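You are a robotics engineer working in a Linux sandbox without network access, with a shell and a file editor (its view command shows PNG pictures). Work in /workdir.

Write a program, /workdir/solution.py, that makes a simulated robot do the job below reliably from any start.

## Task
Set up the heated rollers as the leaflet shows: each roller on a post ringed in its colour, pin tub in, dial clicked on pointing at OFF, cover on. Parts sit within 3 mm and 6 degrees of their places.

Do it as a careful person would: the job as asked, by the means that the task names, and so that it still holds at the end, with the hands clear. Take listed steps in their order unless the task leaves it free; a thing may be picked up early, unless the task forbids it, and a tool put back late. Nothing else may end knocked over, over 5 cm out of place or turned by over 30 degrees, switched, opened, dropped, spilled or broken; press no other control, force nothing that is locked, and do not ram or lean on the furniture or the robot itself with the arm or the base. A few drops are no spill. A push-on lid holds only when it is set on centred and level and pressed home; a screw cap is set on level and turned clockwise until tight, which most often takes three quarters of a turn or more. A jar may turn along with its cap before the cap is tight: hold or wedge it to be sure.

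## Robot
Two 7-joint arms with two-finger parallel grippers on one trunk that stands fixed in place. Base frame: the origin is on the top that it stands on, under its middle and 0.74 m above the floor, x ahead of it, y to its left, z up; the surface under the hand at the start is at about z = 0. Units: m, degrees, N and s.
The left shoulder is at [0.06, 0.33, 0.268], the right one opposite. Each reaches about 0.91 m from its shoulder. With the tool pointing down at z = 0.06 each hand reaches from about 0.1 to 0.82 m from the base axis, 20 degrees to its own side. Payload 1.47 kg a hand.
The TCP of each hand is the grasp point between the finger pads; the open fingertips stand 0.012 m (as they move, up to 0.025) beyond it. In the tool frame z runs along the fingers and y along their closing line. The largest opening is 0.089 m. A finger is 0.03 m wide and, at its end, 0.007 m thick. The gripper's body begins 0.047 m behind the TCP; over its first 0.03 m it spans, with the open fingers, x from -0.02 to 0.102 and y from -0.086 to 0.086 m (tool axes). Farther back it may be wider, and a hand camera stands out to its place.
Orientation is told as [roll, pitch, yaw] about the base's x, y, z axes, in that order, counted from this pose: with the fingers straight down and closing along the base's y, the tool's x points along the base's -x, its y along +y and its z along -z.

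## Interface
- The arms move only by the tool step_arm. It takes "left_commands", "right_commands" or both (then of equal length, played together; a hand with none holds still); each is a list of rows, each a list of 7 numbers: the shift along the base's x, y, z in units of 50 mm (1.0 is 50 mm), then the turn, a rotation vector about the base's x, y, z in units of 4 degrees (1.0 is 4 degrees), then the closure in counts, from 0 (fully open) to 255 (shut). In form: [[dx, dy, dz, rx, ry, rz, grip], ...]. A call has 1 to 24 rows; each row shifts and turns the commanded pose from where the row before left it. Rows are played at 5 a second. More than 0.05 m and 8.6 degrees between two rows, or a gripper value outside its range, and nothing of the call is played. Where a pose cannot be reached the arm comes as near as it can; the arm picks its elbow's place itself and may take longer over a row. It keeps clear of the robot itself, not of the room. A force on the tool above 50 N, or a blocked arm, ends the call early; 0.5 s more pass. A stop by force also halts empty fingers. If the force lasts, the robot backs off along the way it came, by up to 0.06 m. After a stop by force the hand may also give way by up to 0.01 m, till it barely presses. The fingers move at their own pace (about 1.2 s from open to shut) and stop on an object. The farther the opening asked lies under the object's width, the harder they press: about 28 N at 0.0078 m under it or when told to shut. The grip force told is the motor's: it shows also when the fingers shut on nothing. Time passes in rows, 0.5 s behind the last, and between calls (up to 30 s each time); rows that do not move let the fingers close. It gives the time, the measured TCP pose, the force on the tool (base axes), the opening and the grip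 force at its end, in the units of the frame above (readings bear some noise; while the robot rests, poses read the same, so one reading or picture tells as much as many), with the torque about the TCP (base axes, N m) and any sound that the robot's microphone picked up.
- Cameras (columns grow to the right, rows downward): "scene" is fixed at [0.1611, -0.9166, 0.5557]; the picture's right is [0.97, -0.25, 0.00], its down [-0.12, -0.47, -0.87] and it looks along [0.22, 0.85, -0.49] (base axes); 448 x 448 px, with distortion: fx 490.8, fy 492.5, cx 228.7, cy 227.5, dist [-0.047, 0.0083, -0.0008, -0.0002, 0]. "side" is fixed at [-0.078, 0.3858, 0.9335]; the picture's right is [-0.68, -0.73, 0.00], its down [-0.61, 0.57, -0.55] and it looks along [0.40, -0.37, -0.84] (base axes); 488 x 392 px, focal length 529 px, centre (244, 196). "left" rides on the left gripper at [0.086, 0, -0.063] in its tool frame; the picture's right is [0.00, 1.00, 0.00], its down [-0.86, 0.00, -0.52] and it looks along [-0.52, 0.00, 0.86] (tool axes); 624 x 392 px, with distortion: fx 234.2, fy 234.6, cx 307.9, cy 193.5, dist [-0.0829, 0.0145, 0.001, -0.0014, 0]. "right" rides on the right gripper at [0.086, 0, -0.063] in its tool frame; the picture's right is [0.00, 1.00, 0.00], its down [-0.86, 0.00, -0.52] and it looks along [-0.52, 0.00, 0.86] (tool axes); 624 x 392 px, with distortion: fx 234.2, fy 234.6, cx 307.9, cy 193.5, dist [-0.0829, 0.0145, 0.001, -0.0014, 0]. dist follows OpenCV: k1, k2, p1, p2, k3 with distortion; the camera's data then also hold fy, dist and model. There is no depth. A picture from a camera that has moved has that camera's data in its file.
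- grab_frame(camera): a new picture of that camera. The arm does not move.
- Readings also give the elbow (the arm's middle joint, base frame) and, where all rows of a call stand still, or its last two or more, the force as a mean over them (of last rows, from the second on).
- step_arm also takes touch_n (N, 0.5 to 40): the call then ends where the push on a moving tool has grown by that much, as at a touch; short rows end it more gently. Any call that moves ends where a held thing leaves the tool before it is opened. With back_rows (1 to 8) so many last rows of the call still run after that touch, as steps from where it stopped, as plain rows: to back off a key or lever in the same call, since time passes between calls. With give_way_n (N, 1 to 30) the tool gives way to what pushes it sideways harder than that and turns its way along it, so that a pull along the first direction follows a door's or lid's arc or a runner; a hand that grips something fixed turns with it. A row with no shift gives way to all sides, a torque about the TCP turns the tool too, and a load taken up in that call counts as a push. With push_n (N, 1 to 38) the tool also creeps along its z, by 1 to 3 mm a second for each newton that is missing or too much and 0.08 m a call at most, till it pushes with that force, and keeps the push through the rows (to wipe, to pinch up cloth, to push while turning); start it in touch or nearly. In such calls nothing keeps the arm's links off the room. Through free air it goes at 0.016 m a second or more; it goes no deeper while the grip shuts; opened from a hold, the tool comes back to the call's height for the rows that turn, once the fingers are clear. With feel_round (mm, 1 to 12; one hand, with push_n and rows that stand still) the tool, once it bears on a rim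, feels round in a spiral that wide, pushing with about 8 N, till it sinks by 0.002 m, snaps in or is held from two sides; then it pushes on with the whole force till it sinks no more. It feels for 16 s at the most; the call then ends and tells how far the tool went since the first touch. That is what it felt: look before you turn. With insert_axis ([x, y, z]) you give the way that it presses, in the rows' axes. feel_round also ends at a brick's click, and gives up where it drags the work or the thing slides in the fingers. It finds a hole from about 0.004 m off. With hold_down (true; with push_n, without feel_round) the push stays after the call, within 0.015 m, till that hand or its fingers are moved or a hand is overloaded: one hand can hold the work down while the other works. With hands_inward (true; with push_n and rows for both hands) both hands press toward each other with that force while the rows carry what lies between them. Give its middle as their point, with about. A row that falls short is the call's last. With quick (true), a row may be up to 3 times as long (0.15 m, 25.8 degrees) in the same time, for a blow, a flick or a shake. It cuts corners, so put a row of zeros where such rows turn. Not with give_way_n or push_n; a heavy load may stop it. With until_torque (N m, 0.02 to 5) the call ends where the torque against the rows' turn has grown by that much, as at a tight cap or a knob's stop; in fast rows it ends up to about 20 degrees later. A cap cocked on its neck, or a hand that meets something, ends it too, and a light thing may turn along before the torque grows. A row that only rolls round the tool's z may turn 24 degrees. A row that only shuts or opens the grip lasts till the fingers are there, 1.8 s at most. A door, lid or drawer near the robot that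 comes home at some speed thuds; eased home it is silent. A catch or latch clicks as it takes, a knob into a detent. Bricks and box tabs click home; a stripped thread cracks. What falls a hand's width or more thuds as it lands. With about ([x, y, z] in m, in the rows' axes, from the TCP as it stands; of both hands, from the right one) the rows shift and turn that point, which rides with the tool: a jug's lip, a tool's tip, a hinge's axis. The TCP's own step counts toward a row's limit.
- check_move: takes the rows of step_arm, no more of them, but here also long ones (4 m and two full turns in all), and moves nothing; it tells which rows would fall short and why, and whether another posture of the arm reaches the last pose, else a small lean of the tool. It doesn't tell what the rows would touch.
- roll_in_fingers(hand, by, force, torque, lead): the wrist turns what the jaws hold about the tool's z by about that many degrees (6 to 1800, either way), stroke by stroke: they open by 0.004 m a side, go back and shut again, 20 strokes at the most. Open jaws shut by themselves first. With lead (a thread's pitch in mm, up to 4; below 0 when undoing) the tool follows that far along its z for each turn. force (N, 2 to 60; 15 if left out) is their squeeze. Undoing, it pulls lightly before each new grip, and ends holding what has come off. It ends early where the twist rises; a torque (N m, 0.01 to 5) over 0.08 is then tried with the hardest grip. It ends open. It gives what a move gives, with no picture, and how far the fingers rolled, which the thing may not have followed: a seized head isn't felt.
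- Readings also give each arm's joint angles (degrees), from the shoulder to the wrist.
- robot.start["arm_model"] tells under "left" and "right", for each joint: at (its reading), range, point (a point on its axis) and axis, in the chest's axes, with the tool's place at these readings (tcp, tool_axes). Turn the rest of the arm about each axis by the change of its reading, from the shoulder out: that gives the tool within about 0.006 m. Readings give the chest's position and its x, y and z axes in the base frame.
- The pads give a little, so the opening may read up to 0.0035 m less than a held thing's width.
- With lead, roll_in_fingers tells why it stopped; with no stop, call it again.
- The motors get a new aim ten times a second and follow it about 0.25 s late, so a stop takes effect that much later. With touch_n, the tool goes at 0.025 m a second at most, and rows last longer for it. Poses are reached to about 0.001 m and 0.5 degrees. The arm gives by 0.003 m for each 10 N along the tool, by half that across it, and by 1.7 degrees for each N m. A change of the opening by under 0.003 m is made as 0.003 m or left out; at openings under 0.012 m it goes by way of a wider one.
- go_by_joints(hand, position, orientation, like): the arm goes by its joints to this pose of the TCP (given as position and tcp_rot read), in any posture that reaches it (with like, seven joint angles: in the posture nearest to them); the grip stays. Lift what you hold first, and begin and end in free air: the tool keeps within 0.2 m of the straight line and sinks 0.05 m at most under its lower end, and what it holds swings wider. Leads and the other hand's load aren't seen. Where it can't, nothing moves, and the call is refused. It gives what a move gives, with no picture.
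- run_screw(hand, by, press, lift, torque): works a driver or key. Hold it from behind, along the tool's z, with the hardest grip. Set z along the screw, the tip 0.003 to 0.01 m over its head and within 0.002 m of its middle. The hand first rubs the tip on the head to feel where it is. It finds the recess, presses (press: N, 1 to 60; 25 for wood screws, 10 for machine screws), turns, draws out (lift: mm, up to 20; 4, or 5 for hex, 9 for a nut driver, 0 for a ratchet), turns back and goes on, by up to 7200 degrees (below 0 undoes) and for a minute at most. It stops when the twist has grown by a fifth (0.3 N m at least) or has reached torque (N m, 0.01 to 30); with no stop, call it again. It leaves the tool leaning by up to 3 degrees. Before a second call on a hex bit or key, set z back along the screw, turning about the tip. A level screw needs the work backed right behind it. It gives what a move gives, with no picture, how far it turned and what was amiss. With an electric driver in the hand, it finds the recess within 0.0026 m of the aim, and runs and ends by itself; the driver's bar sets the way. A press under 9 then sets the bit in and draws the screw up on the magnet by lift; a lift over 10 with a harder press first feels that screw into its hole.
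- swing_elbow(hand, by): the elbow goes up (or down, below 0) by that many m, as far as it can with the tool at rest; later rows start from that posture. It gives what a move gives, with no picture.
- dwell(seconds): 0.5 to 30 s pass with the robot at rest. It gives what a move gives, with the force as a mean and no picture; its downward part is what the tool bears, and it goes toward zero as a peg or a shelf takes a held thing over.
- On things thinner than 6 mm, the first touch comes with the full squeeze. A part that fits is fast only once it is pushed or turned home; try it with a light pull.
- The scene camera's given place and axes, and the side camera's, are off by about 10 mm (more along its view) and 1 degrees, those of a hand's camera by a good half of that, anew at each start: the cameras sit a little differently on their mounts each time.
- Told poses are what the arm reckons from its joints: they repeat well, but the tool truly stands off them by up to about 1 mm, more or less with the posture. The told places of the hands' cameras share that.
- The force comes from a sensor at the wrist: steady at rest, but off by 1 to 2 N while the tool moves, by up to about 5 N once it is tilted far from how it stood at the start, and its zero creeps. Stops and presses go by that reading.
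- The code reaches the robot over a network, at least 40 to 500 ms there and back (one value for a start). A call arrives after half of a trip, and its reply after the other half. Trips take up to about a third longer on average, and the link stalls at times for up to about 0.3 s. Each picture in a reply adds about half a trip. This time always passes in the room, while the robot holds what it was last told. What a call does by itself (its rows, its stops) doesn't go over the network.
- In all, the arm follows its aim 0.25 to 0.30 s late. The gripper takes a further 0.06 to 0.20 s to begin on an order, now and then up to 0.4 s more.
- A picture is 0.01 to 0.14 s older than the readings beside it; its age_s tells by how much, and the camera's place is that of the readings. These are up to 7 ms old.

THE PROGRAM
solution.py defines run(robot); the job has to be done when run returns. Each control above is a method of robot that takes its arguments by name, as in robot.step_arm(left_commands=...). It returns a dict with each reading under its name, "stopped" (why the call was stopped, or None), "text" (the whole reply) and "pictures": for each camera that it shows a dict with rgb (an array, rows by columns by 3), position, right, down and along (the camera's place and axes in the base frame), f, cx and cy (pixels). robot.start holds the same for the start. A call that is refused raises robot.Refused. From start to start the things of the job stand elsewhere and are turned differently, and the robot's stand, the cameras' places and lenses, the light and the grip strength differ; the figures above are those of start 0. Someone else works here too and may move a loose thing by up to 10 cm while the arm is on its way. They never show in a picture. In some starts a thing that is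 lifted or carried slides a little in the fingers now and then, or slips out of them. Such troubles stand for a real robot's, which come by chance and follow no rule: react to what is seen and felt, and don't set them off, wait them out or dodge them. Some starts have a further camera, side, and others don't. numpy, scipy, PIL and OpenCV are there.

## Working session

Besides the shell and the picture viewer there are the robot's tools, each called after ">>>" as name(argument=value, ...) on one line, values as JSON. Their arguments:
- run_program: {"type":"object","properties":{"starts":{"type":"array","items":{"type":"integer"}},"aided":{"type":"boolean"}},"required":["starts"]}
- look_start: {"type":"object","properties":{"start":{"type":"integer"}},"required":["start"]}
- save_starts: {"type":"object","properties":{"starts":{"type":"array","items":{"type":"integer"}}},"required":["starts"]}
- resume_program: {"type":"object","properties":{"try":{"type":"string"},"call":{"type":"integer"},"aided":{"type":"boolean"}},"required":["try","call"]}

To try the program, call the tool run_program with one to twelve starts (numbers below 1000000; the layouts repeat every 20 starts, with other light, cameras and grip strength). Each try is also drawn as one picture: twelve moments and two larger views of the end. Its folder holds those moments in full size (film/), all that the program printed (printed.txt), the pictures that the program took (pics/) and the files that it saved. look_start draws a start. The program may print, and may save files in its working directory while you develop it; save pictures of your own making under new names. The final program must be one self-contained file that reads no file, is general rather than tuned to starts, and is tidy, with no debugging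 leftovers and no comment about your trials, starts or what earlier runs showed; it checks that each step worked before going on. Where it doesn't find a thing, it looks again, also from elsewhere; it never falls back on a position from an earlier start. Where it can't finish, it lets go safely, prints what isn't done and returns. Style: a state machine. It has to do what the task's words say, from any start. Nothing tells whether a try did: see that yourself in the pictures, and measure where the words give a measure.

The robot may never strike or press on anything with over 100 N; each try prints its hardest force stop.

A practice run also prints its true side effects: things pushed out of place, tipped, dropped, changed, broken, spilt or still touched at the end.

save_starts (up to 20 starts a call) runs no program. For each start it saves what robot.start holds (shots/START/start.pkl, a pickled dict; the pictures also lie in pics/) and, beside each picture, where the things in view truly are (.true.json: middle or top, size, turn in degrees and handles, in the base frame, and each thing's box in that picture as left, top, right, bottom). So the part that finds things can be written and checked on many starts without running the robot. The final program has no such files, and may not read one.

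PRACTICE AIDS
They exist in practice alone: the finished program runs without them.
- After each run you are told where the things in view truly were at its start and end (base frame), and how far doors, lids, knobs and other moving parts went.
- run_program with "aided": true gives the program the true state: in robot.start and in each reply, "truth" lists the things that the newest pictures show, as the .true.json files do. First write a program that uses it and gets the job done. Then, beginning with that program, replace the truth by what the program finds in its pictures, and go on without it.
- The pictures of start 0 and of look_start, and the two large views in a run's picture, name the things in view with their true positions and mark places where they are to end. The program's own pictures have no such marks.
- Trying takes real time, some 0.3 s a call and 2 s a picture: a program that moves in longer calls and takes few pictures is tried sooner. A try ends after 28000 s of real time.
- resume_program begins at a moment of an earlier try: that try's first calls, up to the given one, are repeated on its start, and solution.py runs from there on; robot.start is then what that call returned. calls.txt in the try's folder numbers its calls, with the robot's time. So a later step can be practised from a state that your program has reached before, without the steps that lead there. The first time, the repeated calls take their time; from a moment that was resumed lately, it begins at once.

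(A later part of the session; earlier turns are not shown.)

```bash
cd /workdir/dev; cat src/45_room.py src/50_parts.py
```

```text
# ---------------------------------------------------------------- what else stands on the table

TABLE = Box(Pose(), (-0.5, -1.2, -0.2), (1, 1.2, 0))
BACK_WALL = Box(Pose(), (0.69, -1.2, 0), (1, 1.2, 1.2))
ANY_CLUTTER = [Box(Pose(), (0, -1, 0), (0.7, 1, 0.16)), Box(Pose(), (0.57, -0.45, 0), (0.7, 0.45, 0.27))]

# Half sizes and heights: of the bins with the colour and height of the cloth in them, and of the boards.
BINS = [((0.145, 0.115), 0.090, "pink", 0.16), ((0.150, 0.080), 0.050, "blue", 0.09)]
BOARDS = [(0.140, 0.125), (0.115, 0.125)]

# The leaflet's frame lies under the middle of its lower edge; the sheet leans back along x.
SHEET_HALF, SHEET_SLOPE = np.array([0.1485, 0.210]), np.radians(62)
SHEET = Pose(R=turn(-Y_AXIS * SHEET_SLOPE)) @ Pose((SHEET_HALF[0], 0, 0.002))
FLAT_SPREAD = np.array([0.01, 0.01, 1e-4, 1e-4, 1e-4, 0.05])


def border(half, out):
    """Points all round a rectangle, that far outside it."""
    return np.concatenate([edge.points for edge in rectangle_outlines(Pose(), np.add(half, out), None)])


def find_leaflet(views, chart, wood):
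    foot = line_outline(-Y_AXIS * SHEET_HALF[1], Y_AXIS * SHEET_HALF[1], -X_AXIS, None, 40).points
    ends = grid((0.01, 0.02, 0.03, 0.04), (-1, 1), (0,))
    behind = np.r_[foot + 0.008 * X_AXIS, foot + 0.04 * X_AXIS, ends * (1, SHEET_HALF[1] - 0.008, 0)]
    paper = chart.lay(views, 0.03, "pale") * chart.outside([BACK_WALL], 0.03)
    terms = [(wood, foot - 0.008 * X_AXIS, 0.3), (wood, ends * (1, SHEET_HALF[1] + 0.008, 0), 0.2),
             (wood, behind, -0.5), (paper, np.r_[foot + 0.03 * X_AXIS, foot + 0.07 * X_AXIS], 0.5)]
    score, pose = chart.match(terms, np.radians(np.arange(-24, 25, 1.5)))
    if score < 0.6:
        return ANY_CLUTTER[1:]
    pose = Fit(pose, lambda eye: rectangle_outlines(SHEET, SHEET_HALF, "white"), views, FLAT_SPREAD).pose
    return [Box(pose @ SHEET, np.r_[-SHEET_HALF, -0.02], np.r_[SHEET_HALF, 0]),
            Box(pose, (0.07, -SHEET_HALF[1], 0), (0.2, SHEET_HALF[1], 0.12))]


def find_bin(views, chart, wood, half, top, cloth, cloth_top):
    white = chart.lay(views, top, "white")
    inside = np.r_[border(half, -0.04), border(half, -0.06)]
    terms = [(white, border(half, -0.002), 1), (white, border(half, 0.008), -1), (wood, border(half, -0.008), -0.3),
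             (wood, border(half, 0.008), 0.3), (chart.lay(views, top, cloth), inside, 0.4)]
    score, pose = chart.match(terms, np.radians(np.arange(-12, 13, 3)))
    if score < 0.3:
        return []
    pose = Fit(pose, lambda eye: rectangle_outlines(Pose(UP * top), half, "white"), views, FLAT_SPREAD).pose
    half = np.array(half)
    return [Box(pose, np.r_[-half, 0], np.r_[half, top]), Box(pose, np.r_[0.03 - half, 0], np.r_[half - 0.03, cloth_top])]


def find_board(views, chart, wood, half, taken):
    grey = chart.lay(views, BOARD_TOP, "grey", best=True) * chart.outside(taken, 0.004) * (1 - wood)
    terms = [(grey, np.r_[border(half, -0.005), border(half, -0.03)], 0.7), (wood, border(half, 0.006), 0.3)]
    score, pose = chart.match(terms, np.radians(np.arange(-12, 13, 3)))
    return [Box(pose, np.r_[np.negative(half), 0], np.r_[half, BOARD_TOP])] if score > 0.7 else []


def find_furnishings(views, heater):
    """The solids of the leaflet and the bins, those of the boards, and places where the table is bare."""
    chart = Chart(0.004)
    wood = chart.lay(views, 0, "wood", best=True)
    tall = find_leaflet(views, chart, wood)
    for sizes in BINS:
        tall += find_bin(views, chart, wood, *sizes)
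    boards = []
    for half in BOARDS:
        boards += find_board(views, chart, wood, half, tall + boards + heater_solids(heater))
    places = grid(np.arange(0.12, 0.63, 0.03), np.arange(-0.57, 0.58, 0.03), [0.0])
    bare = chart.read(cv2.erode(cv2.medianBlur(wood, 5), np.ones((23, 23))), places) > 0.5
    on_board = distances(boards, places[:, None] + circle(8) * 0.045 + UP * 0.004).max(1) < 0
    return tall, boards, np.r_[places[bare], places[on_board] + UP * BOARD_TOP]


# ---------------------------------------------------------------- the parts

# A part's frame lies in the middle of its underside, with z toward its top and x toward its mark, if it has one.
RING = circle(8)
NEARBY = grid(span(0.012, 0.0015), span(0.012, 0.0015), *[[0]] * 4)
WORK_LOW, WORK_HIGH = np.array([0.03, -0.68]), np.array([0.68, 0.68])


class Kind:
    """A round part: its size, the colour channel that shows it, and where it belongs on the heater."""

    # In steps of 15 degrees about its axis: where it can be gripped, and which turns leave it looking the same.
    grips, alike = range(24), range(24)
    yaws, grip_low = [0], 0

    def __init__(self, name, radius, height, channel, seats):
        self.name, self.radius, self.height, self.channel, self.seats = name, radius, height, channel, seats
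        self.width = 2 * radius
        levels = np.linspace(0.004, height - 0.004, 5)
        self.core = np.concatenate([RING[k % 2::2] * radius * 0.6 + UP * z for k, z in enumerate(levels)])

    def solids(self, pose):
        return [Cylinder(pose, self.radius, 0, self.height)]

    def outlines(self, eye):
        return cylinder_outlines(eye, self.radius, 0, self.height, self.channel)

    def doubt(self, view, points):
        """How far what the view shows at these points is neither for nor against this part being there."""
        return np.maximum(0, view.read("roller", points) - view.read(self.channel, points)) * 0.85

    def ways_up(self, pose):
        """The poses in which the part fills about the same space."""
        return [pose, pose @ Pose(UP * self.height, turn(X_AXIS * np.pi))]

    def end_patches(self, view, pose, solids, inner, outer):
        """For each end that the view shows well: 1 for the top or -1 for the underside, a weight, and
        the points of two circles on it."""
        eye = view.eye().p
        for sign, z in ((1, self.height), (-1, 0)):
            middle = pose.at(UP * z)
            facing = sign * pose.axis @ unit(eye - middle)
            pixels_per_mm = facing * view.focal[0] * 0.001 / np.linalg.norm(eye - middle)
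            circles = pose.at([circle(24) * inner + UP * z, circle(24) * outer + UP * z])
            if pixels_per_mm > 0.25 and view.sees(circles.reshape(-1, 3), solids).mean() > 0.9:
                yield sign, pixels_per_mm, circles

    def top_pattern(self, chart, views, level):
        """The chart terms that show such a part standing on this level, if its colour alone won't do."""
        return []

    def confirm(self, pose, views, solids):
        return presence(self, pose.at(self.core), views, solids)[0].mean() > 0.7

    def find_mark(self, pose, views, solids):
        """The pose turned about its axis so that x points at the part's mark; None if no mark is seen.
        A part without a mark gets its y level."""
        return pose @ Pose(R=turn(UP * np.arctan2(pose.R[2, 1], pose.R[2, 0])))


class Roller(Kind):
    DOT_RADIUS = 0.004

    def __init__(self, colour, radius):
        seats = [Pose(place + UP * PLATE_TOP) for other, place in POSTS if other == colour]
        super().__init__(colour + " roller", radius, 0.068, colour, seats)
        self.mouth = POST_TOP - PLATE_TOP

    def outlines(self, eye):
        dot = [disc_outline(UP * self.height, self.DOT_RADIUS, "white", 8)] if eye[2] > self.height + 0.04 else []
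        return super().outlines(eye) + dot

    def top_evidence(self, pose, views, solids):
        """Above 0 if the closed end, with its white dot, is where the pose has the top."""
        evidence = 0
        for view in views:
            for sign, weight, circles in self.end_patches(view, pose, solids, 0.0015, 0.008):
                dot, rest = np.median(view.read("white", circles), axis=1)
                evidence += sign * weight * np.clip((dot - rest - 0.08) / 0.08, -1, 1)
        return evidence


class Tub(Kind):
    BODY_RADIUS, LID_LOW, LABEL_HEIGHT = 0.023, 0.042, 0.033

    def __init__(self):
        super().__init__("pin tub", 0.024, 0.050, "yellow", [Pose(WELL + UP * BODY_TOP, turn(-UP * np.pi / 2))])
        self.mouth = WELL_TOP - BODY_TOP

    def outlines(self, eye):
        return (cylinder_outlines(eye, self.BODY_RADIUS, 0, self.LID_LOW, "yellow", (True, False))
                + cylinder_outlines(eye, self.radius, self.LID_LOW, self.height, "white"))

    def doubt(self, view, points):
        return view.read("pale", points) * 0.95

    def top_pattern(self, chart, views, level):
        white = chart.lay(views, level + self.height, "white")
        yellow = chart.lay(views, level + 0.01, "yellow", best=True)
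        return [(white, np.r_[RING * 0.008, circle(16) * 0.019], 1), (white, circle(24) * 0.036, -1),
                (yellow, circle(16) * 0.018, 0.3)]

    def confirm(self, pose, views, solids):
        foot = pose.at(circle(24) * 0.02 + UP * 0.016)
        return np.max([view.read("yellow", foot) * view.sees(foot, solids) for view in views], 0).mean() > 0.15

    def top_evidence(self, pose, views, solids):
        """Above 0 if the white lid is where the pose has the top."""
        evidence = 0
        for view in views:
            outward = unit(pose.local(view.eye().p) * (1, 1, 0)) * self.BODY_RADIUS
            bands = pose.at([outward + UP * 0.004, outward + UP * (self.height - 0.004)])
            if view.sees(bands, solids).all():
                evidence += 0.5 * (view.read("yellow", bands) @ (1, -1))
            for sign, weight, circles in self.end_patches(view, pose, solids, 0.005, 0.015):
                evidence += sign * weight * (1 - 2 * view.read("yellow", circles).mean())
        return evidence


class Dial(Kind):
    alike, yaws = [0], np.radians(np.arange(0, 360, 15))
    POINTER = np.outer(np.linspace(0.006, 0.014, 5), X_AXIS)

    def __init__(self):
        pointing = turn_between(X_AXIS, OFF_DIRECTION)
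        super().__init__("dial", 0.017, 0.018, "black", [Pose(SPINDLE + UP * BODY_TOP, pointing)])
        self.mouth = SPINDLE_TOP - BODY_TOP

    def outlines(self, eye):
        return cylinder_outlines(eye, self.radius - 0.0003, 0, self.height, "dark")

    def top_pattern(self, chart, views, level):
        dark, spark = chart.lay(views, level + self.height / 2, "dark"), chart.lay(views, level + self.height, "spark")
        blank = np.array([point for point in np.r_[RING * 0.006, circle(16) * 0.012] if point[0] < 0.002 or abs(point[1]) > 0.006])
        return [(dark, blank, 0.5), (dark, circle(24) * 0.028, -0.5), (spark, self.POINTER, 1), (spark, blank, -3),
                (spark, circle(24) * 0.022, -3)]

    def confirm(self, pose, views, solids):
        return presence(self, pose.at(self.core), views, solids)[0].mean() > 0.55 and self.top_evidence(pose, views, solids) > 0

    def top_evidence(self, pose, views, solids):
        """Above 0 if the white pointer is on the end where the pose has the top."""
        evidence = 0
        for view in views:
            for sign, weight, circles in self.end_patches(view, pose, solids, 0.008, 0.012):
                white = view.read("white", circles).mean(0)
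                evidence += sign * weight * np.clip((white.max() - np.median(white) - 0.08) / 0.08, -1, 1)
        return evidence

    def find_mark(self, pose, views, solids):
        face = grid(*[np.arange(-0.0156, 0.0157, 0.0004)] * 2, [self.height])
        face = face[np.hypot(face[:, 0], face[:, 1]) < 0.0145]
        lines = []
        for view in views:
            distance = np.linalg.norm(view.eye().p - pose.p)
            if pose.axis @ (view.eye().p - pose.p) > 0.35 * distance and view.sees(pose.at(face), solids).mean() > 0.8:
                white = view.read("white", pose.at(face))
                white -= np.median(white)
                weights = ramp(white, 0.35 * white.max(), 0.7 * white.max())
                weights *= np.linalg.norm(face - face[white.argmax()], axis=1) < 0.013
                if white.max() > 0.12:
                    sizes, axes = np.linalg.eigh(np.cov(face[:, :2].T, aweights=weights))
                    line = axes[:, 1] * np.sign(axes[:, 1] @ (weights @ face[:, :2]))
                    lines += [line / distance ** 3] * int(sizes[1] > 3 * sizes[0])
        if not lines:
            return None
        x, y = np.sum(lines, 0)
        return pose @ Pose(R=turn(UP * np.arctan2(y, x)))


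class Cover(Kind):
    grips, alike = [0, 12], [0, 12]
    yaws, grip_low = np.radians(np.arange(0, 180, 6)), 0.085
    HALF, ROOF = np.array([0.120, 0.095]), 0.085
    HANDLE_LOW, HANDLE_HIGH = np.array([-0.0345, -0.0087, 0.085]), np.array([0.0345, 0.0087, 0.1125])

    def __init__(self):
        super().__init__("cover", 0.0088, 0.113, "pale", [Pose(PLATE_MIDDLE + UP * BODY_TOP)])
        self.mouth = PLATE_TOP - BODY_TOP
        self.core = grid(np.linspace(-0.028, 0.028, 7), (-0.003, 0.003), (0.093, 0.106))

    def solids(self, pose):
        return [Box(pose, np.r_[-self.HALF, 0], np.r_[self.HALF, self.ROOF]),
                Box(pose, self.HANDLE_LOW, self.HANDLE_HIGH)]

    def outlines(self, eye):
        return box_outlines(eye, self.HANDLE_LOW, self.HANDLE_HIGH, "white")

    def doubt(self, view, points):
        return np.zeros(points.shape[:-1])

    def top_pattern(self, chart, views, level):
        white = chart.lay(views, level + 0.104, "white")
        return [(white, self.core, 1), (white, border(self.HANDLE_HIGH[:2], 0.016), -1)]

    def ways_up(self, pose):
        return [pose]

    def top_evidence(self, pose, views, solids):
        return 9.0

    def find_mark(self, pose, views, solids):
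        return pose


ROLLERS = [Roller("pink", 0.019), Roller("purple", 0.016), Roller("teal", 0.0125)]
TUB, DIAL, COVER = Tub(), Dial(), Cover()
KINDS = ROLLERS + [TUB, DIAL, COVER]


def presence(kind, points, views, solids):
    """How far the views agree that the points lie within such a part, and how many views tell."""
    votes, voices = np.zeros((2, len(points)))
    for view in views:
        seen = view.sees(points, solids)
        votes += seen * view.read(kind.channel, points)
        voices += seen * (1 - kind.doubt(view, points))
    return votes / np.maximum(voices, 0.5), voices


def fit_part(kind, pose, views, solids, shift=0.006, lean=0.2, reaches=(6, 4, 2.5, 2)):
    return Fit(pose, kind.outlines, views, [shift] * 3 + [lean] * 3, solids, reaches)


def rested(kind, pose, degrees=1, metres=0.001):
    """The pose made to stand or lie exactly on the table or a board, or None if it is too far from that."""
    tilt = 90 * round(pose.tilt / 90)
    middle = pose.at(UP * kind.height / 2)
    half = kind.radius if tilt == 90 else kind.height / 2
    height = half + BOARD_TOP * (middle[2] - half > BOARD_TOP / 2)
    if abs(tilt - pose.tilt) > degrees or abs(height - middle[2]) > metres:
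        return None
    axis = unit(pose.axis * (1 - UP if tilt == 90 else UP))
    return Pose(np.r_[middle[:2], height], turn_between(pose.axis, axis) @ pose.R) @ Pose(-UP * kind.height / 2)


def refit_part(kind, pose, views, solids):
    """Fit a part whose height and tilt are known; one that rests flat is kept so."""
    flat = rested(kind, pose)
    spread = [0.003, 0.003, 1e-4, 1e-3, 1e-3, 0.05] if flat else [0.001] * 3 + [0.03] * 3
    pose = search(flat or pose, kind.outlines, views, NEARBY, solids)
    return Fit(pose, kind.outlines, views, spread, solids, (5, 3, 2, 2))


def settle(kind, pose, views, solids):
    """The fit of a part near this rough pose; it rests flat unless the views speak against that."""
    free = fit_part(kind, pose, views, solids, reaches=(5, 4, 3, 3, 2, 2))
    flat = rested(kind, free.pose, 22, 0.007)
    if not flat:
        return free
    slight = np.linalg.norm(flat.axis - free.pose.axis) * (kind.height - kind.grip_low) < 0.0025
    flat = refit_part(kind, flat, views, solids)
    return flat if flat.support > free.support - (0.25 if slight else 0.05) else free


def propose_anyhow(kind, views, solids, blocked):
    """Yields likely poses of a round part, from the space that the views agree to be filled by its colour.
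    The caller may add solids to blocked meanwhile."""
    cell, shape = 0.006, (108, 228, 24)
    points = grid(*[np.arange(n) for n in shape]) * cell + np.r_[WORK_LOW, cell / 2]
    coarse = points.reshape(shape + (3,))[1::3, 1::3, 1::3]
    share, voices = presence(kind, coarse.reshape(-1, 3), views, ())
    likely = binary_dilation(((share > 0.3) & (share * voices > 0.7)).reshape(coarse.shape[:3]), np.ones((3, 3, 3)))
    index = np.flatnonzero(np.kron(likely, np.ones((3, 3, 3), bool)))
    index = index[distances(solids, points[index]) > 0]
    share, voices = presence(kind, points[index], views, solids)
    filled = np.zeros(len(points))
    filled[index] = np.minimum(share, 1) * ramp(share * voices, 0.7, 1.5)
    index = index[filled[index] > 0.6]

    tilts = [np.eye(3)] + [turn(axis * np.radians(tilt)) for tilt in (20, 40, 60, 75, 90) for axis in circle(tilt // 4 + 2)]
    middle = UP * kind.height / 2
    offsets = np.round((kind.core - middle) @ np.transpose(tilts, (0, 2, 1)) / cell).astype(int)
    cells = np.stack(np.unravel_index(index, shape), 1)[:, None, None] + offsets
    scores = filled[np.ravel_multi_index(cells.T, shape, mode="clip")].T.mean(2)
    axis_z = np.array(tilts)[:, 2, 2]
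    lowest = points[index, 2:] - axis_z * kind.height / 2 - np.sqrt(1 - axis_z ** 2) * kind.radius
    scores -= 2 * np.clip(lowest, 0, 0.06) + 0.03 * (axis_z < 1) + (lowest < -0.005)
    best = scores.max(1, initial=0)
    for _ in range(len(kind.seats) + 8):
        best[distances(blocked, points[index]) < 0.6 * min(kind.radius, kind.height / 2)] = 0
        if best.max(initial=0) < 0.55:
            return
        i = best.argmax()
        best[np.linalg.norm(points[index] - points[index[i]], axis=1) < 0.012] = 0
        yield Pose(points[index[i]], tilts[scores[i].argmax()]) @ Pose(-middle)


def propose_standing(kind, views, solids):
    """Yields likely poses of a part that stands on the table, a board or the heater, from the look of its top."""
    chart = Chart(0.003, WORK_LOW - 0.05, WORK_HIGH + 0.05)
    proposals = []
    for level in (BOARD_TOP * 0.7, BODY_TOP + 0.002):
        terms = kind.top_pattern(chart, views, level)
        if terms:
            allowed = chart.outside(solids, level + 0.013) * chart.well_seen(views, level + kind.height)
            proposals += [(score, pose.shifted(UP * level))
                          for score, pose in islice(chart.matches(terms, kind.yaws, allowed), 4) if score > 0.12]
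    yield from (pose for _, pose in sorted(proposals, key=lambda proposal: -proposal[0]))


def find_parts(kind, count, views, solids, others):
    """Up to count poses of such parts. solids may hide them; others are the solids of the parts already known."""
    found, blocked = [], list(others)
    proposals = propose_standing(kind, views, solids)
    if kind is not COVER:
        proposals = chain(proposals, propose_anyhow(kind, views, solids, blocked))
    for pose in proposals:
        around = solids + blocked
        pose = search(pose, kind.outlines, views, NEARBY, around)
        pose = fit_part(kind, pose, views, around, 0.003, 0.05, (5, 4, 3)).pose
        fit = max((settle(kind, way, views, around) for way in kind.ways_up(pose)),
                  key=lambda fit: np.tanh(kind.top_evidence(fit.pose, views, around)) + 4 * fit.support)
        if (fit.support > 0.45 and (fit.hits >= 8).sum() >= 2 and kind.confirm(fit.pose, views, solids)
                and distances(blocked + [TABLE], fit.pose.at(kind.core)).min() > 0):
            found.append(kind.find_mark(fit.pose, views, around) or fit.pose)
            blocked += kind.solids(fit.pose)
            if len(found) == count:
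                break
    return found
```

```bash
cd /workdir/dev; cat src/60_arm.py src/70_world.py
```

```text
# ---------------------------------------------------------------- the arms

ROW_SHIFT, ROW_TURN, MOST_ROWS = 0.05, np.radians(4), 24
CAMERA_MOUNT = Pose((0.086, 0, -0.063), turn(Y_AXIS * np.radians(-31.1)) @ turn(UP * np.pi / 2))

# Balls that cover the hand, as x, y, z and radius in the tool frame, and the radii of those along the arm.
HAND_BALLS = np.array([[0, 0, -0.145, 0.05], [0, 0.035, -0.075, 0.045], [0, -0.035, -0.075, 0.045],
                       [0, 0.035, -0.01, 0.035], [0, -0.035, -0.01, 0.035], [0.087, 0, -0.065, 0.028],
                       [-0.045, 0, -0.11, 0.032]])
ARM_RADII = np.array([0.055, 0.065, 0.075, 0.06, 0.055, 0.052, 0.052, 0.052, 0.06, 0.05, 0.045])
MAST = Cylinder(Pose(), 0.065, 0, 0.9)

# The column under a shoulder as radii and heights, and the space round it that either arm refuses to enter.
COLUMN = [(0.064, 0, 0.012), (0.05, 0, 0.21), (0.07, 0.2, 0.33)]
OWN_KEEP_OUT = [(0.082, 0, 0.11), (0.066, 0.11, 0.2), (0.07, 0.2, 0.33)]
OTHER_KEEP_OUT = [(0.098, 0, 0.17), (0.133, 0.17, 0.34)]
UPPER_ARM, FOREARM, WRIST = slice(0, 3), slice(3, 6), slice(8, 11)


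class Trouble(Exception):
    """A step did not work out."""


class Chain:
    """One arm's kinematics, for many postures at once."""

    def __init__(self, start, side):
        model = start["arm_model"][side]
        chest = Pose(start["chest position"], np.transpose(start["chest axes"]))
        self.given, self.limits = np.radians(model["at"]), np.radians(model["range"])
        self.points, self.axes = chest.at(model["point"]), unit(model["axis"]) @ chest.R.T
        self.tool = chest @ Pose(model["tcp"], Rotation.from_matrix(np.transpose(model["tool_axes"])).as_matrix())
        self.shoulder = self.points[0]

    def forward(self, q):
        """The tool's places and axes, and the joints' places and axes."""
        R, shift = np.tile(np.eye(3), (len(q), 1, 1)), np.zeros((len(q), 3))
        joints, axes = np.empty((2, len(q), 7, 3))
        for j, angle in enumerate((q - self.given).T[..., None, None]):
            joints[:, j], axes[:, j] = R @ self.points[j] + shift, R @ self.axes[j]
            cross = np.cross(np.eye(3), self.axes[j])
            R = R @ (np.eye(3) + np.sin(angle) * cross + (1 - np.cos(angle)) * (cross @ cross))
            shift = joints[:, j] - R @ self.points[j]
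        return R @ self.tool.p + shift, R @ self.tool.R, joints, axes

    def pose(self, q):
        p, R = self.forward(q[None])[:2]
        return Pose(p[0], R[0])

    def reach(self, q, p, R, rounds, held_joints=()):
        """The postures that the least joint motion takes from q to these tool poses, and which got there."""
        q = q.copy()
        for _ in range(rounds):
            place, axes_now, joints, axes = self.forward(q)
            spin = Rotation.from_matrix(R @ axes_now.transpose(0, 2, 1)).as_rotvec()
            error = np.c_[p - place, 0.3 * spin]
            J = np.concatenate([np.cross(axes, place[:, None] - joints), 0.3 * axes], 2)
            J[:, list(held_joints)] = 0
            step = (J @ np.linalg.solve(J.transpose(0, 2, 1) @ J + 1e-4 * np.eye(6), error[..., None]))[..., 0]
            q += step / np.maximum(1, np.abs(step).max(1, keepdims=True) / 0.5)
        return q, np.linalg.norm(error, axis=1) < 5e-4

    def postures(self, p, R):
        """Several postures for each tool pose: which pose each belongs to, and the postures."""
        wrists = ((0, 70), (90, 40), (-90, 40), (180, -50))
        seeds = np.radians([[0, -10, swivel, 120, *wrist, 0] for swivel in (0, -30, 30, -60, 60) for wrist in wrists])
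        owner = np.repeat(np.arange(len(p)), len(seeds))
        q, p, R = np.tile(seeds, (len(p), 1)), p[owner], R[owner]
        for _ in range(2):
            place, axes = self.forward(q)[:2]
            now, wanted = place - self.shoulder, p - 0.2 * R[:, :, 2] - self.shoulder
            q[:, 0] += self.axes[0, 2] * (np.arctan2(wanted[:, 1], wanted[:, 0]) - np.arctan2(now[:, 1], now[:, 0]))
        place, axes, _, joint_axes = self.forward(q)
        q[:, 6] = np.arctan2((np.cross(axes[:, :, 0], R[:, :, 0]) * joint_axes[:, 6]).sum(1),
                             (axes[:, :, 0] * R[:, :, 0]).sum(1))
        q, there = self.reach(q, p, R, 16, held_joints=[2])
        q[:, ::2] = (q[:, ::2] + np.pi) % (2 * np.pi) - np.pi
        there &= self.play(q) > 0
        return owner[there], q[there]

    def play(self, q):
        """How far the postures stay from the joints' limits, less a reserve."""
        return np.minimum(q - self.limits[:, 0], self.limits[:, 1] - q).min(1) - np.radians(6)

    def strain(self, q):
        """A cost that is lowest with the elbow up and bent, the wrist unflipped and all joints far from their limits."""
        return (0.6 * np.abs(q[:, 2]) + 0.25 * np.abs(q[:, 4]) + 4 * np.maximum(0, 0.25 - self.play(q))
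                + 1.5 * np.maximum(0, 0.35 - np.abs(q[:, 5])) + np.maximum(0, -q[:, 1] - 0.9)
                + 3 * np.maximum(0, 1.05 - q[:, 3]) + 0.6 * (q[:, 5] < 0))

    def balls(self, q, hand_balls=HAND_BALLS):
        """The middles of the balls along the arm and of those on the hand."""
        p, R, joints, axes = self.forward(q)
        upper_end, elbow, wrist = joints[:, 2], joints[:, 3], joints[:, 4]
        back = axes[:, 4] * np.sign(self.axes[4] @ (self.points[3] - self.points[4]))
        forearm = [wrist + back * length for length in (0.24, 0.18, 0.12, 0.06, 0)]
        arm = [0.35 * self.shoulder + 0.65 * upper_end, upper_end, elbow, (elbow + forearm[0]) / 2, *forearm,
               p - 0.247 * R[:, :, 2], p - 0.2 * R[:, :, 2]]
        return np.stack(arm, 1), p[:, None] + hand_balls[:, :3] @ R.transpose(0, 2, 1)

    def room(self, q, solids, hand_balls=None):
        """The least gap from the arm to the solids and to itself; with hand_balls, the hand's gap counts too."""
        carried = HAND_BALLS if hand_balls is None else hand_balls
        arm, hand = self.balls(q, carried)

        def gap(first, first_radii, second, second_radii):
            apart = np.linalg.norm(first[:, :, None] - second[:, None], axis=-1)
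            return (apart - first_radii[:, None] - second_radii).min((1, 2))

        gaps = [(distances(solids, arm, 0.14) - ARM_RADII).min(1),
                gap(hand, carried[:, 3], arm[:, :FOREARM.stop], ARM_RADII[:FOREARM.stop]),
                gap(arm[:, WRIST], ARM_RADII[WRIST], arm[:, UPPER_ARM], ARM_RADII[UPPER_ARM])]
        if hand_balls is not None:
            gaps.append((distances(solids, hand, 0.12) - carried[:, 3]).min(1))
        return np.min(gaps, 0)

    def follow(self, q, shift, solids):
        """The postures after a straight shift of the tool, and the least gap on the way (-1 where it fails)."""
        p, R = self.forward(q)[:2]
        gap = self.room(q, solids)
        for share in np.linspace(0, 1, int(np.abs(shift).max() / 0.04) + 2)[1:]:
            q, there = self.reach(q, p + share * shift, R, 4)
            gap = np.minimum(gap, np.where(there & (self.play(q) > 0), self.room(q, solids), -1))
        return q, gap

    def swing_gap(self, start, end, solids, hand_balls):
        """The least gap on the way by the joints from start to end, forgiving what is tight at the ends already."""
        gaps = self.room(np.linspace(start, end, int(np.abs(end - start).max() / 0.06) + 3), solids, hand_balls)
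        return gaps.min() + max(0, 0.015 - min(gaps[0], gaps[-1]))

    def stages(self, start, end):
        """Postures along the way by the joints, so close that the tool goes nearly straight between them."""
        p = self.forward(np.linspace(start, end, 30))[0]
        stray = np.linalg.norm(p[:, None] - np.linspace(p[0], p[-1], 30), axis=2).min(1).max()
        if stray < 0.15 and p[:, 2].min() > min(p[0, 2], p[-1, 2]) - 0.035:
            return [end]
        middle = max((start + share * (end - start) for share in (0.5, 0.35, 0.65)), key=lambda q: min(abs(q[5]), 0.3))
        return self.stages(start, middle) + self.stages(middle, end)

    def routes(self, start, end, solids, hand_balls):
        """Lists of postures that lead from start to end with room to spare, the shortest first."""
        def raised(share, wrist_from=None):
            q = start + share * (end - start)
            wrist = (0, np.radians(80), q[6]) if wrist_from is None else wrist_from[4:]
            return np.r_[q[0], np.radians([-12, 0, 112]), wrist]

        for stops in ([], [raised(0.5)], [raised(0)], [raised(1)], [raised(0), raised(1)], [raised(0, start)],
                      [raised(1, end)], [raised(0, start), raised(1, end)], [raised(0.5, start), raised(0.5, end)],
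                      [raised(0, start), raised(0, end), raised(1, end)]):
            legs = list(zip([start] + stops, stops + [end]))
            if all(self.swing_gap(a, b, solids, hand_balls) > 0.01 for a, b in legs):
                yield [q for a, b in legs for q in self.stages(a, b)]


class Arm:
    """One arm of the robot with its gripper and camera, and its newest readings."""

    def __init__(self, robot, side):
        self.robot, self.side = robot, side
        self.chain = Chain(robot.start, side)
        self.camera = None
        self.closure = 0
        self.read(robot.start)

    def read(self, reply):
        angles = reply[self.side + "_tcp_rot"]
        self.pose = Pose(reply[self.side + "_position"],
                         Rotation.from_euler("xyz", angles, degrees=True).as_matrix() @ TOOL_DOWN)
        self.posture = np.radians(reply[self.side + "_joint angles"])
        self.opening = reply[self.side + "_gripper_width"]
        self.force = np.array(reply[self.side + "_contact_force"], float)
        self.stopped, self.text = reply.get("stopped"), reply.get("text", "")

    def column(self, shape=COLUMN):
        return [Cylinder(Pose(self.chain.shoulder * (1, 1, 0)), *sizes) for sizes in shape]

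    def links(self, margin=0):
        arm, hand = self.chain.balls(self.posture[None])
        radii = np.r_[ARM_RADII, HAND_BALLS[:, 3]] + margin
        return [Cylinder(Pose(middle), r, -r, r) for middle, r in zip(np.r_[arm[0], hand[0]], radii)]

    def row(self, step):
        return [*map(float, np.r_[step[:3] / ROW_SHIFT, step[3:] / ROW_TURN]), self.closure]

    def rows(self, goal, pace):
        step = self.pose.step_to(goal)
        count = np.ceil(max(np.linalg.norm(step[:3]) / pace, np.linalg.norm(step[3:]) / np.radians(6), 1))
        count = int(min(count, MOST_ROWS))
        return [self.row(step / count)] * count

    def play(self, rows, **options):
        try:
            self.read(self.robot.step_arm(**{self.side + "_commands": rows}, **options))
        except self.robot.Refused as refusal:
            raise Trouble(f"a move was refused: {refusal}")

    def stay(self, count=1, **options):
        self.play([[0, 0, 0, 0, 0, 0, self.closure]] * count, **options)

    def can_move(self, *goals):
        """Whether the robot would take the tool through these poses."""
        rows = [self.row(start.step_to(end) / 4) for start, end in zip((self.pose,) + goals, goals) for _ in range(4)]
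        return f"{self.side} hand would fall short" not in self.robot.check_move(**{self.side + "_commands": rows})

    def move(self, goal, pace=0.03):
        """Go straight through free air."""
        self.play(self.rows(goal, pace))
        if self.stopped or np.linalg.norm(self.pose.p - goal.p) > 0.008:
            raise Trouble(f"the {self.side} hand did not arrive ({self.stopped})")

    def feel(self, goal, newtons, pace=0.004):
        """Go straight and slowly, till something is touched. Tells whether it was."""
        self.play(self.rows(goal, pace), touch_n=newtons)
        return bool(self.stopped)

    def grip(self, opening):
        self.closure = int(np.clip(round(255 * (1 - opening / FULL_OPENING)), 0, 255))
        self.stay()

    def go(self, posture, tool):
        """One stretch by the joints. Tells whether the robot took it."""
        angles = Rotation.from_matrix(tool.R @ TOOL_DOWN).as_euler("xyz", degrees=True)
        try:
            self.read(self.robot.go_by_joints(hand=self.side, position=tool.p.tolist(), orientation=angles.tolist(),
                                              like=np.degrees(posture).tolist()))
        except self.robot.Refused:
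            return False
        if self.stopped:
            raise Trouble(f"the {self.side} arm was stopped on its way ({self.stopped})")
        return True

    def swing(self, posture, tool, solids, hand_balls):
        """Go by the joints to a posture and its tool pose. Tells whether a way was open."""
        for _ in range(3):
            start = self.posture
            for route in self.chain.routes(start, posture, solids, hand_balls):
                if all(self.go(q, self.chain.pose(q)) for q in route[:-1]) and self.go(posture, tool):
                    return True
                if self.posture is not start:
                    break
            else:
                break
        return False

    def swing_to_any(self, tools, solids, hand_balls=HAND_BALLS):
        """Go to the handiest of these tool poses. Tells whether one could be reached."""
        p, R = np.array([tool.p for tool in tools]), np.array([tool.R for tool in tools])
        owner, q = self.chain.postures(p, R)
        if not len(q):
            return False
        cost = self.chain.strain(q) + 0.3 * np.abs(q - self.posture).max(1) + 3 * (1 + R[owner, 2, 2])
        cost[self.chain.room(q, solids, hand_balls) < 0.02] = np.inf
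        best = np.unique(cost.round(3), return_index=True)[1][:5]
        return any(self.swing(q[i], tools[owner[i]], solids, hand_balls) for i in best if cost[i] < np.inf)

    def look(self, solids=()):
        self.stay()
        picture = self.robot.grab_frame(camera=self.side)["pictures"][self.side]
        self.camera = self.camera or Camera(neutral_gain([picture]))
        return View(picture, self.camera, self.pose, self.opening, solids)


def view_poses(eye, target, headings):
    """Tool poses that put the camera at eye, looking at target, with the picture's top toward each heading."""
    along = unit(np.subtract(target, eye))
    poses = []
    for heading in headings:
        right = unit(np.cross(along, [np.cos(heading), np.sin(heading), 0]))
        poses.append(Pose(eye, np.c_[right, np.cross(along, right), along]) @ CAMERA_MOUNT.inverse())
    return poses


# ---------------------------------------------------------------- what is known of the table

class Part:
    """A part at a pose. seat is its place on the heater if it sits there; sure tells that its top has been seen."""

    def __init__(self, kind, pose, seat=None, sure=True):
        self.kind, self.pose, self.seat, self.sure = kind, pose, seat, sure

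    def solids(self):
        return self.kind.solids(self.pose)


class World:
    def __init__(self):
        self.heater, self.parts = None, []
        self.furnishings, self.boards, self.spots = [], [], []

    def place_heater(self, pose):
        self.heater = pose
        for part in self.parts:
            if part.seat:
                part.pose = pose @ part.seat

    def part_solids(self, without=None):
        return [solid for part in self.parts if part is not without for solid in part.solids()]

    def solids(self, without=None):
        return self.furnishings + heater_solids(self.heater) + self.part_solids(without)

    def screens(self, part):
        """What may hide the part from a camera: not the clear cover, nor a post within the part."""
        solids = self.furnishings + heater_solids(self.heater)
        solids += [solid for other in self.parts if other is not part and other.kind is not COVER for solid in other.solids()]
        return [solid for solid in solids if part.solids()[0].distance(solid.pose.p) > 0]

    def loose(self, kind):
        return [part for part in self.parts if part.kind is kind and not part.seat]

    def neighbours(self, parts):
        """The other loose parts close to these, the nearest first."""
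        middles = np.array([part.solids()[0].pose.p for part in parts])
        gaps = {other: distances(other.solids(), middles, 1).min() for other in self.parts if not other.seat and other not in parts}
        return [other for other in sorted(gaps, key=gaps.get) if gaps[other] < 0.12]

    def seat_goals(self, kind):
        return [Part(kind, self.heater @ seat, seat) for seat in kind.seats
                if all(part.seat is not seat for part in self.parts)]

    def spot_goals(self, part, lying):
        """The part on a few bare places with room for the hand: upright, or lying with its top toward the robot."""
        kind = part.kind
        room = distances(self.solids(part), self.spots + UP * 0.03, 0.11) - part.solids()[0].radius
        cost = np.linalg.norm(self.spots - (0.38, np.clip(part.pose.p[1], -0.25, 0.25), 0), axis=1) - 3 * room
        spots = []
        for i in np.argsort(cost):
            if room[i] > 0.015 and all(np.linalg.norm(self.spots[i] - spot) > 0.08 for spot in spots):
                spots.append(self.spots[i])
        if not lying:
            return [Part(kind, Pose(spot)) for spot in spots[:4]]
        return [Part(kind, Pose(spot + UP * kind.radius, turn(-Y_AXIS * np.pi / 2)) @ Pose(-UP * kind.height / 2))
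                for spot in spots[:4]]

    def is_seated(self, part, views):
        """Whether the views show this part sitting on its seat."""
        kind, screens = part.kind, self.screens(part)
        fit = fit_part(kind, part.pose, views, screens, 0.002, 0.02, (5, 3, 2))
        marked = kind.find_mark(fit.pose, views, screens)
        off = part.pose.step_to(marked or fit.pose)
        log('seated?', kind.name, 'sup %.2f' % fit.support, fit.expected, kind.confirm(fit.pose, views, screens), off[:3] * 1000, np.degrees(off[3:]))
        return (fit.support > 0.4 and kind.confirm(fit.pose, views, screens) and marked is not None
                and np.linalg.norm(off[:3]) < 0.004 and fit.pose.tilt < 5
                and (len(kind.alike) == 24 or abs(off[5]) < np.radians(4.5)))

    def check_seats(self, views):
        """Go by the views as to what sits on the heater. Tells whether all is as it was thought to be."""
        before = {part.seat for part in self.parts}
        covered = not self.seat_goals(COVER)
        for kind in KINDS[3:] if covered else KINDS[:-1]:
            known = [part for part in self.parts if part.kind is kind and part.seat]
            for part in known + self.seat_goals(kind) * (kind in ROLLERS):
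                seated = self.is_seated(part, views)
                self.parts = [other for other in self.parts if other is not part] + [part] * bool(seated)
        return before - {None} == {part.seat for part in self.parts} - {None}

    def forget_loose(self):
        self.parts = [part for part in self.parts if part.seat]

    def find_loose(self, views):
        furnishings, boards, spots = find_furnishings(views, self.heater)
        if len(furnishings + boards) >= len(self.furnishings + self.boards):
            self.furnishings, self.boards, self.spots = furnishings, boards, spots
        fixed = self.furnishings + heater_solids(self.heater)
        for kind in KINDS:
            missing, others = len(self.seat_goals(kind)), self.part_solids()
            for pose in find_parts(kind, missing, views, fixed, others) if missing else ():
                self.parts.append(Part(kind, pose, sure=kind.top_evidence(pose, views, fixed + others) > 1))
        log('FOUND', [(p.kind.name[:4], p.pose.p.round(3).tolist(), round(p.pose.tilt), p.sure) for p in self.parts if not p.seat])
```

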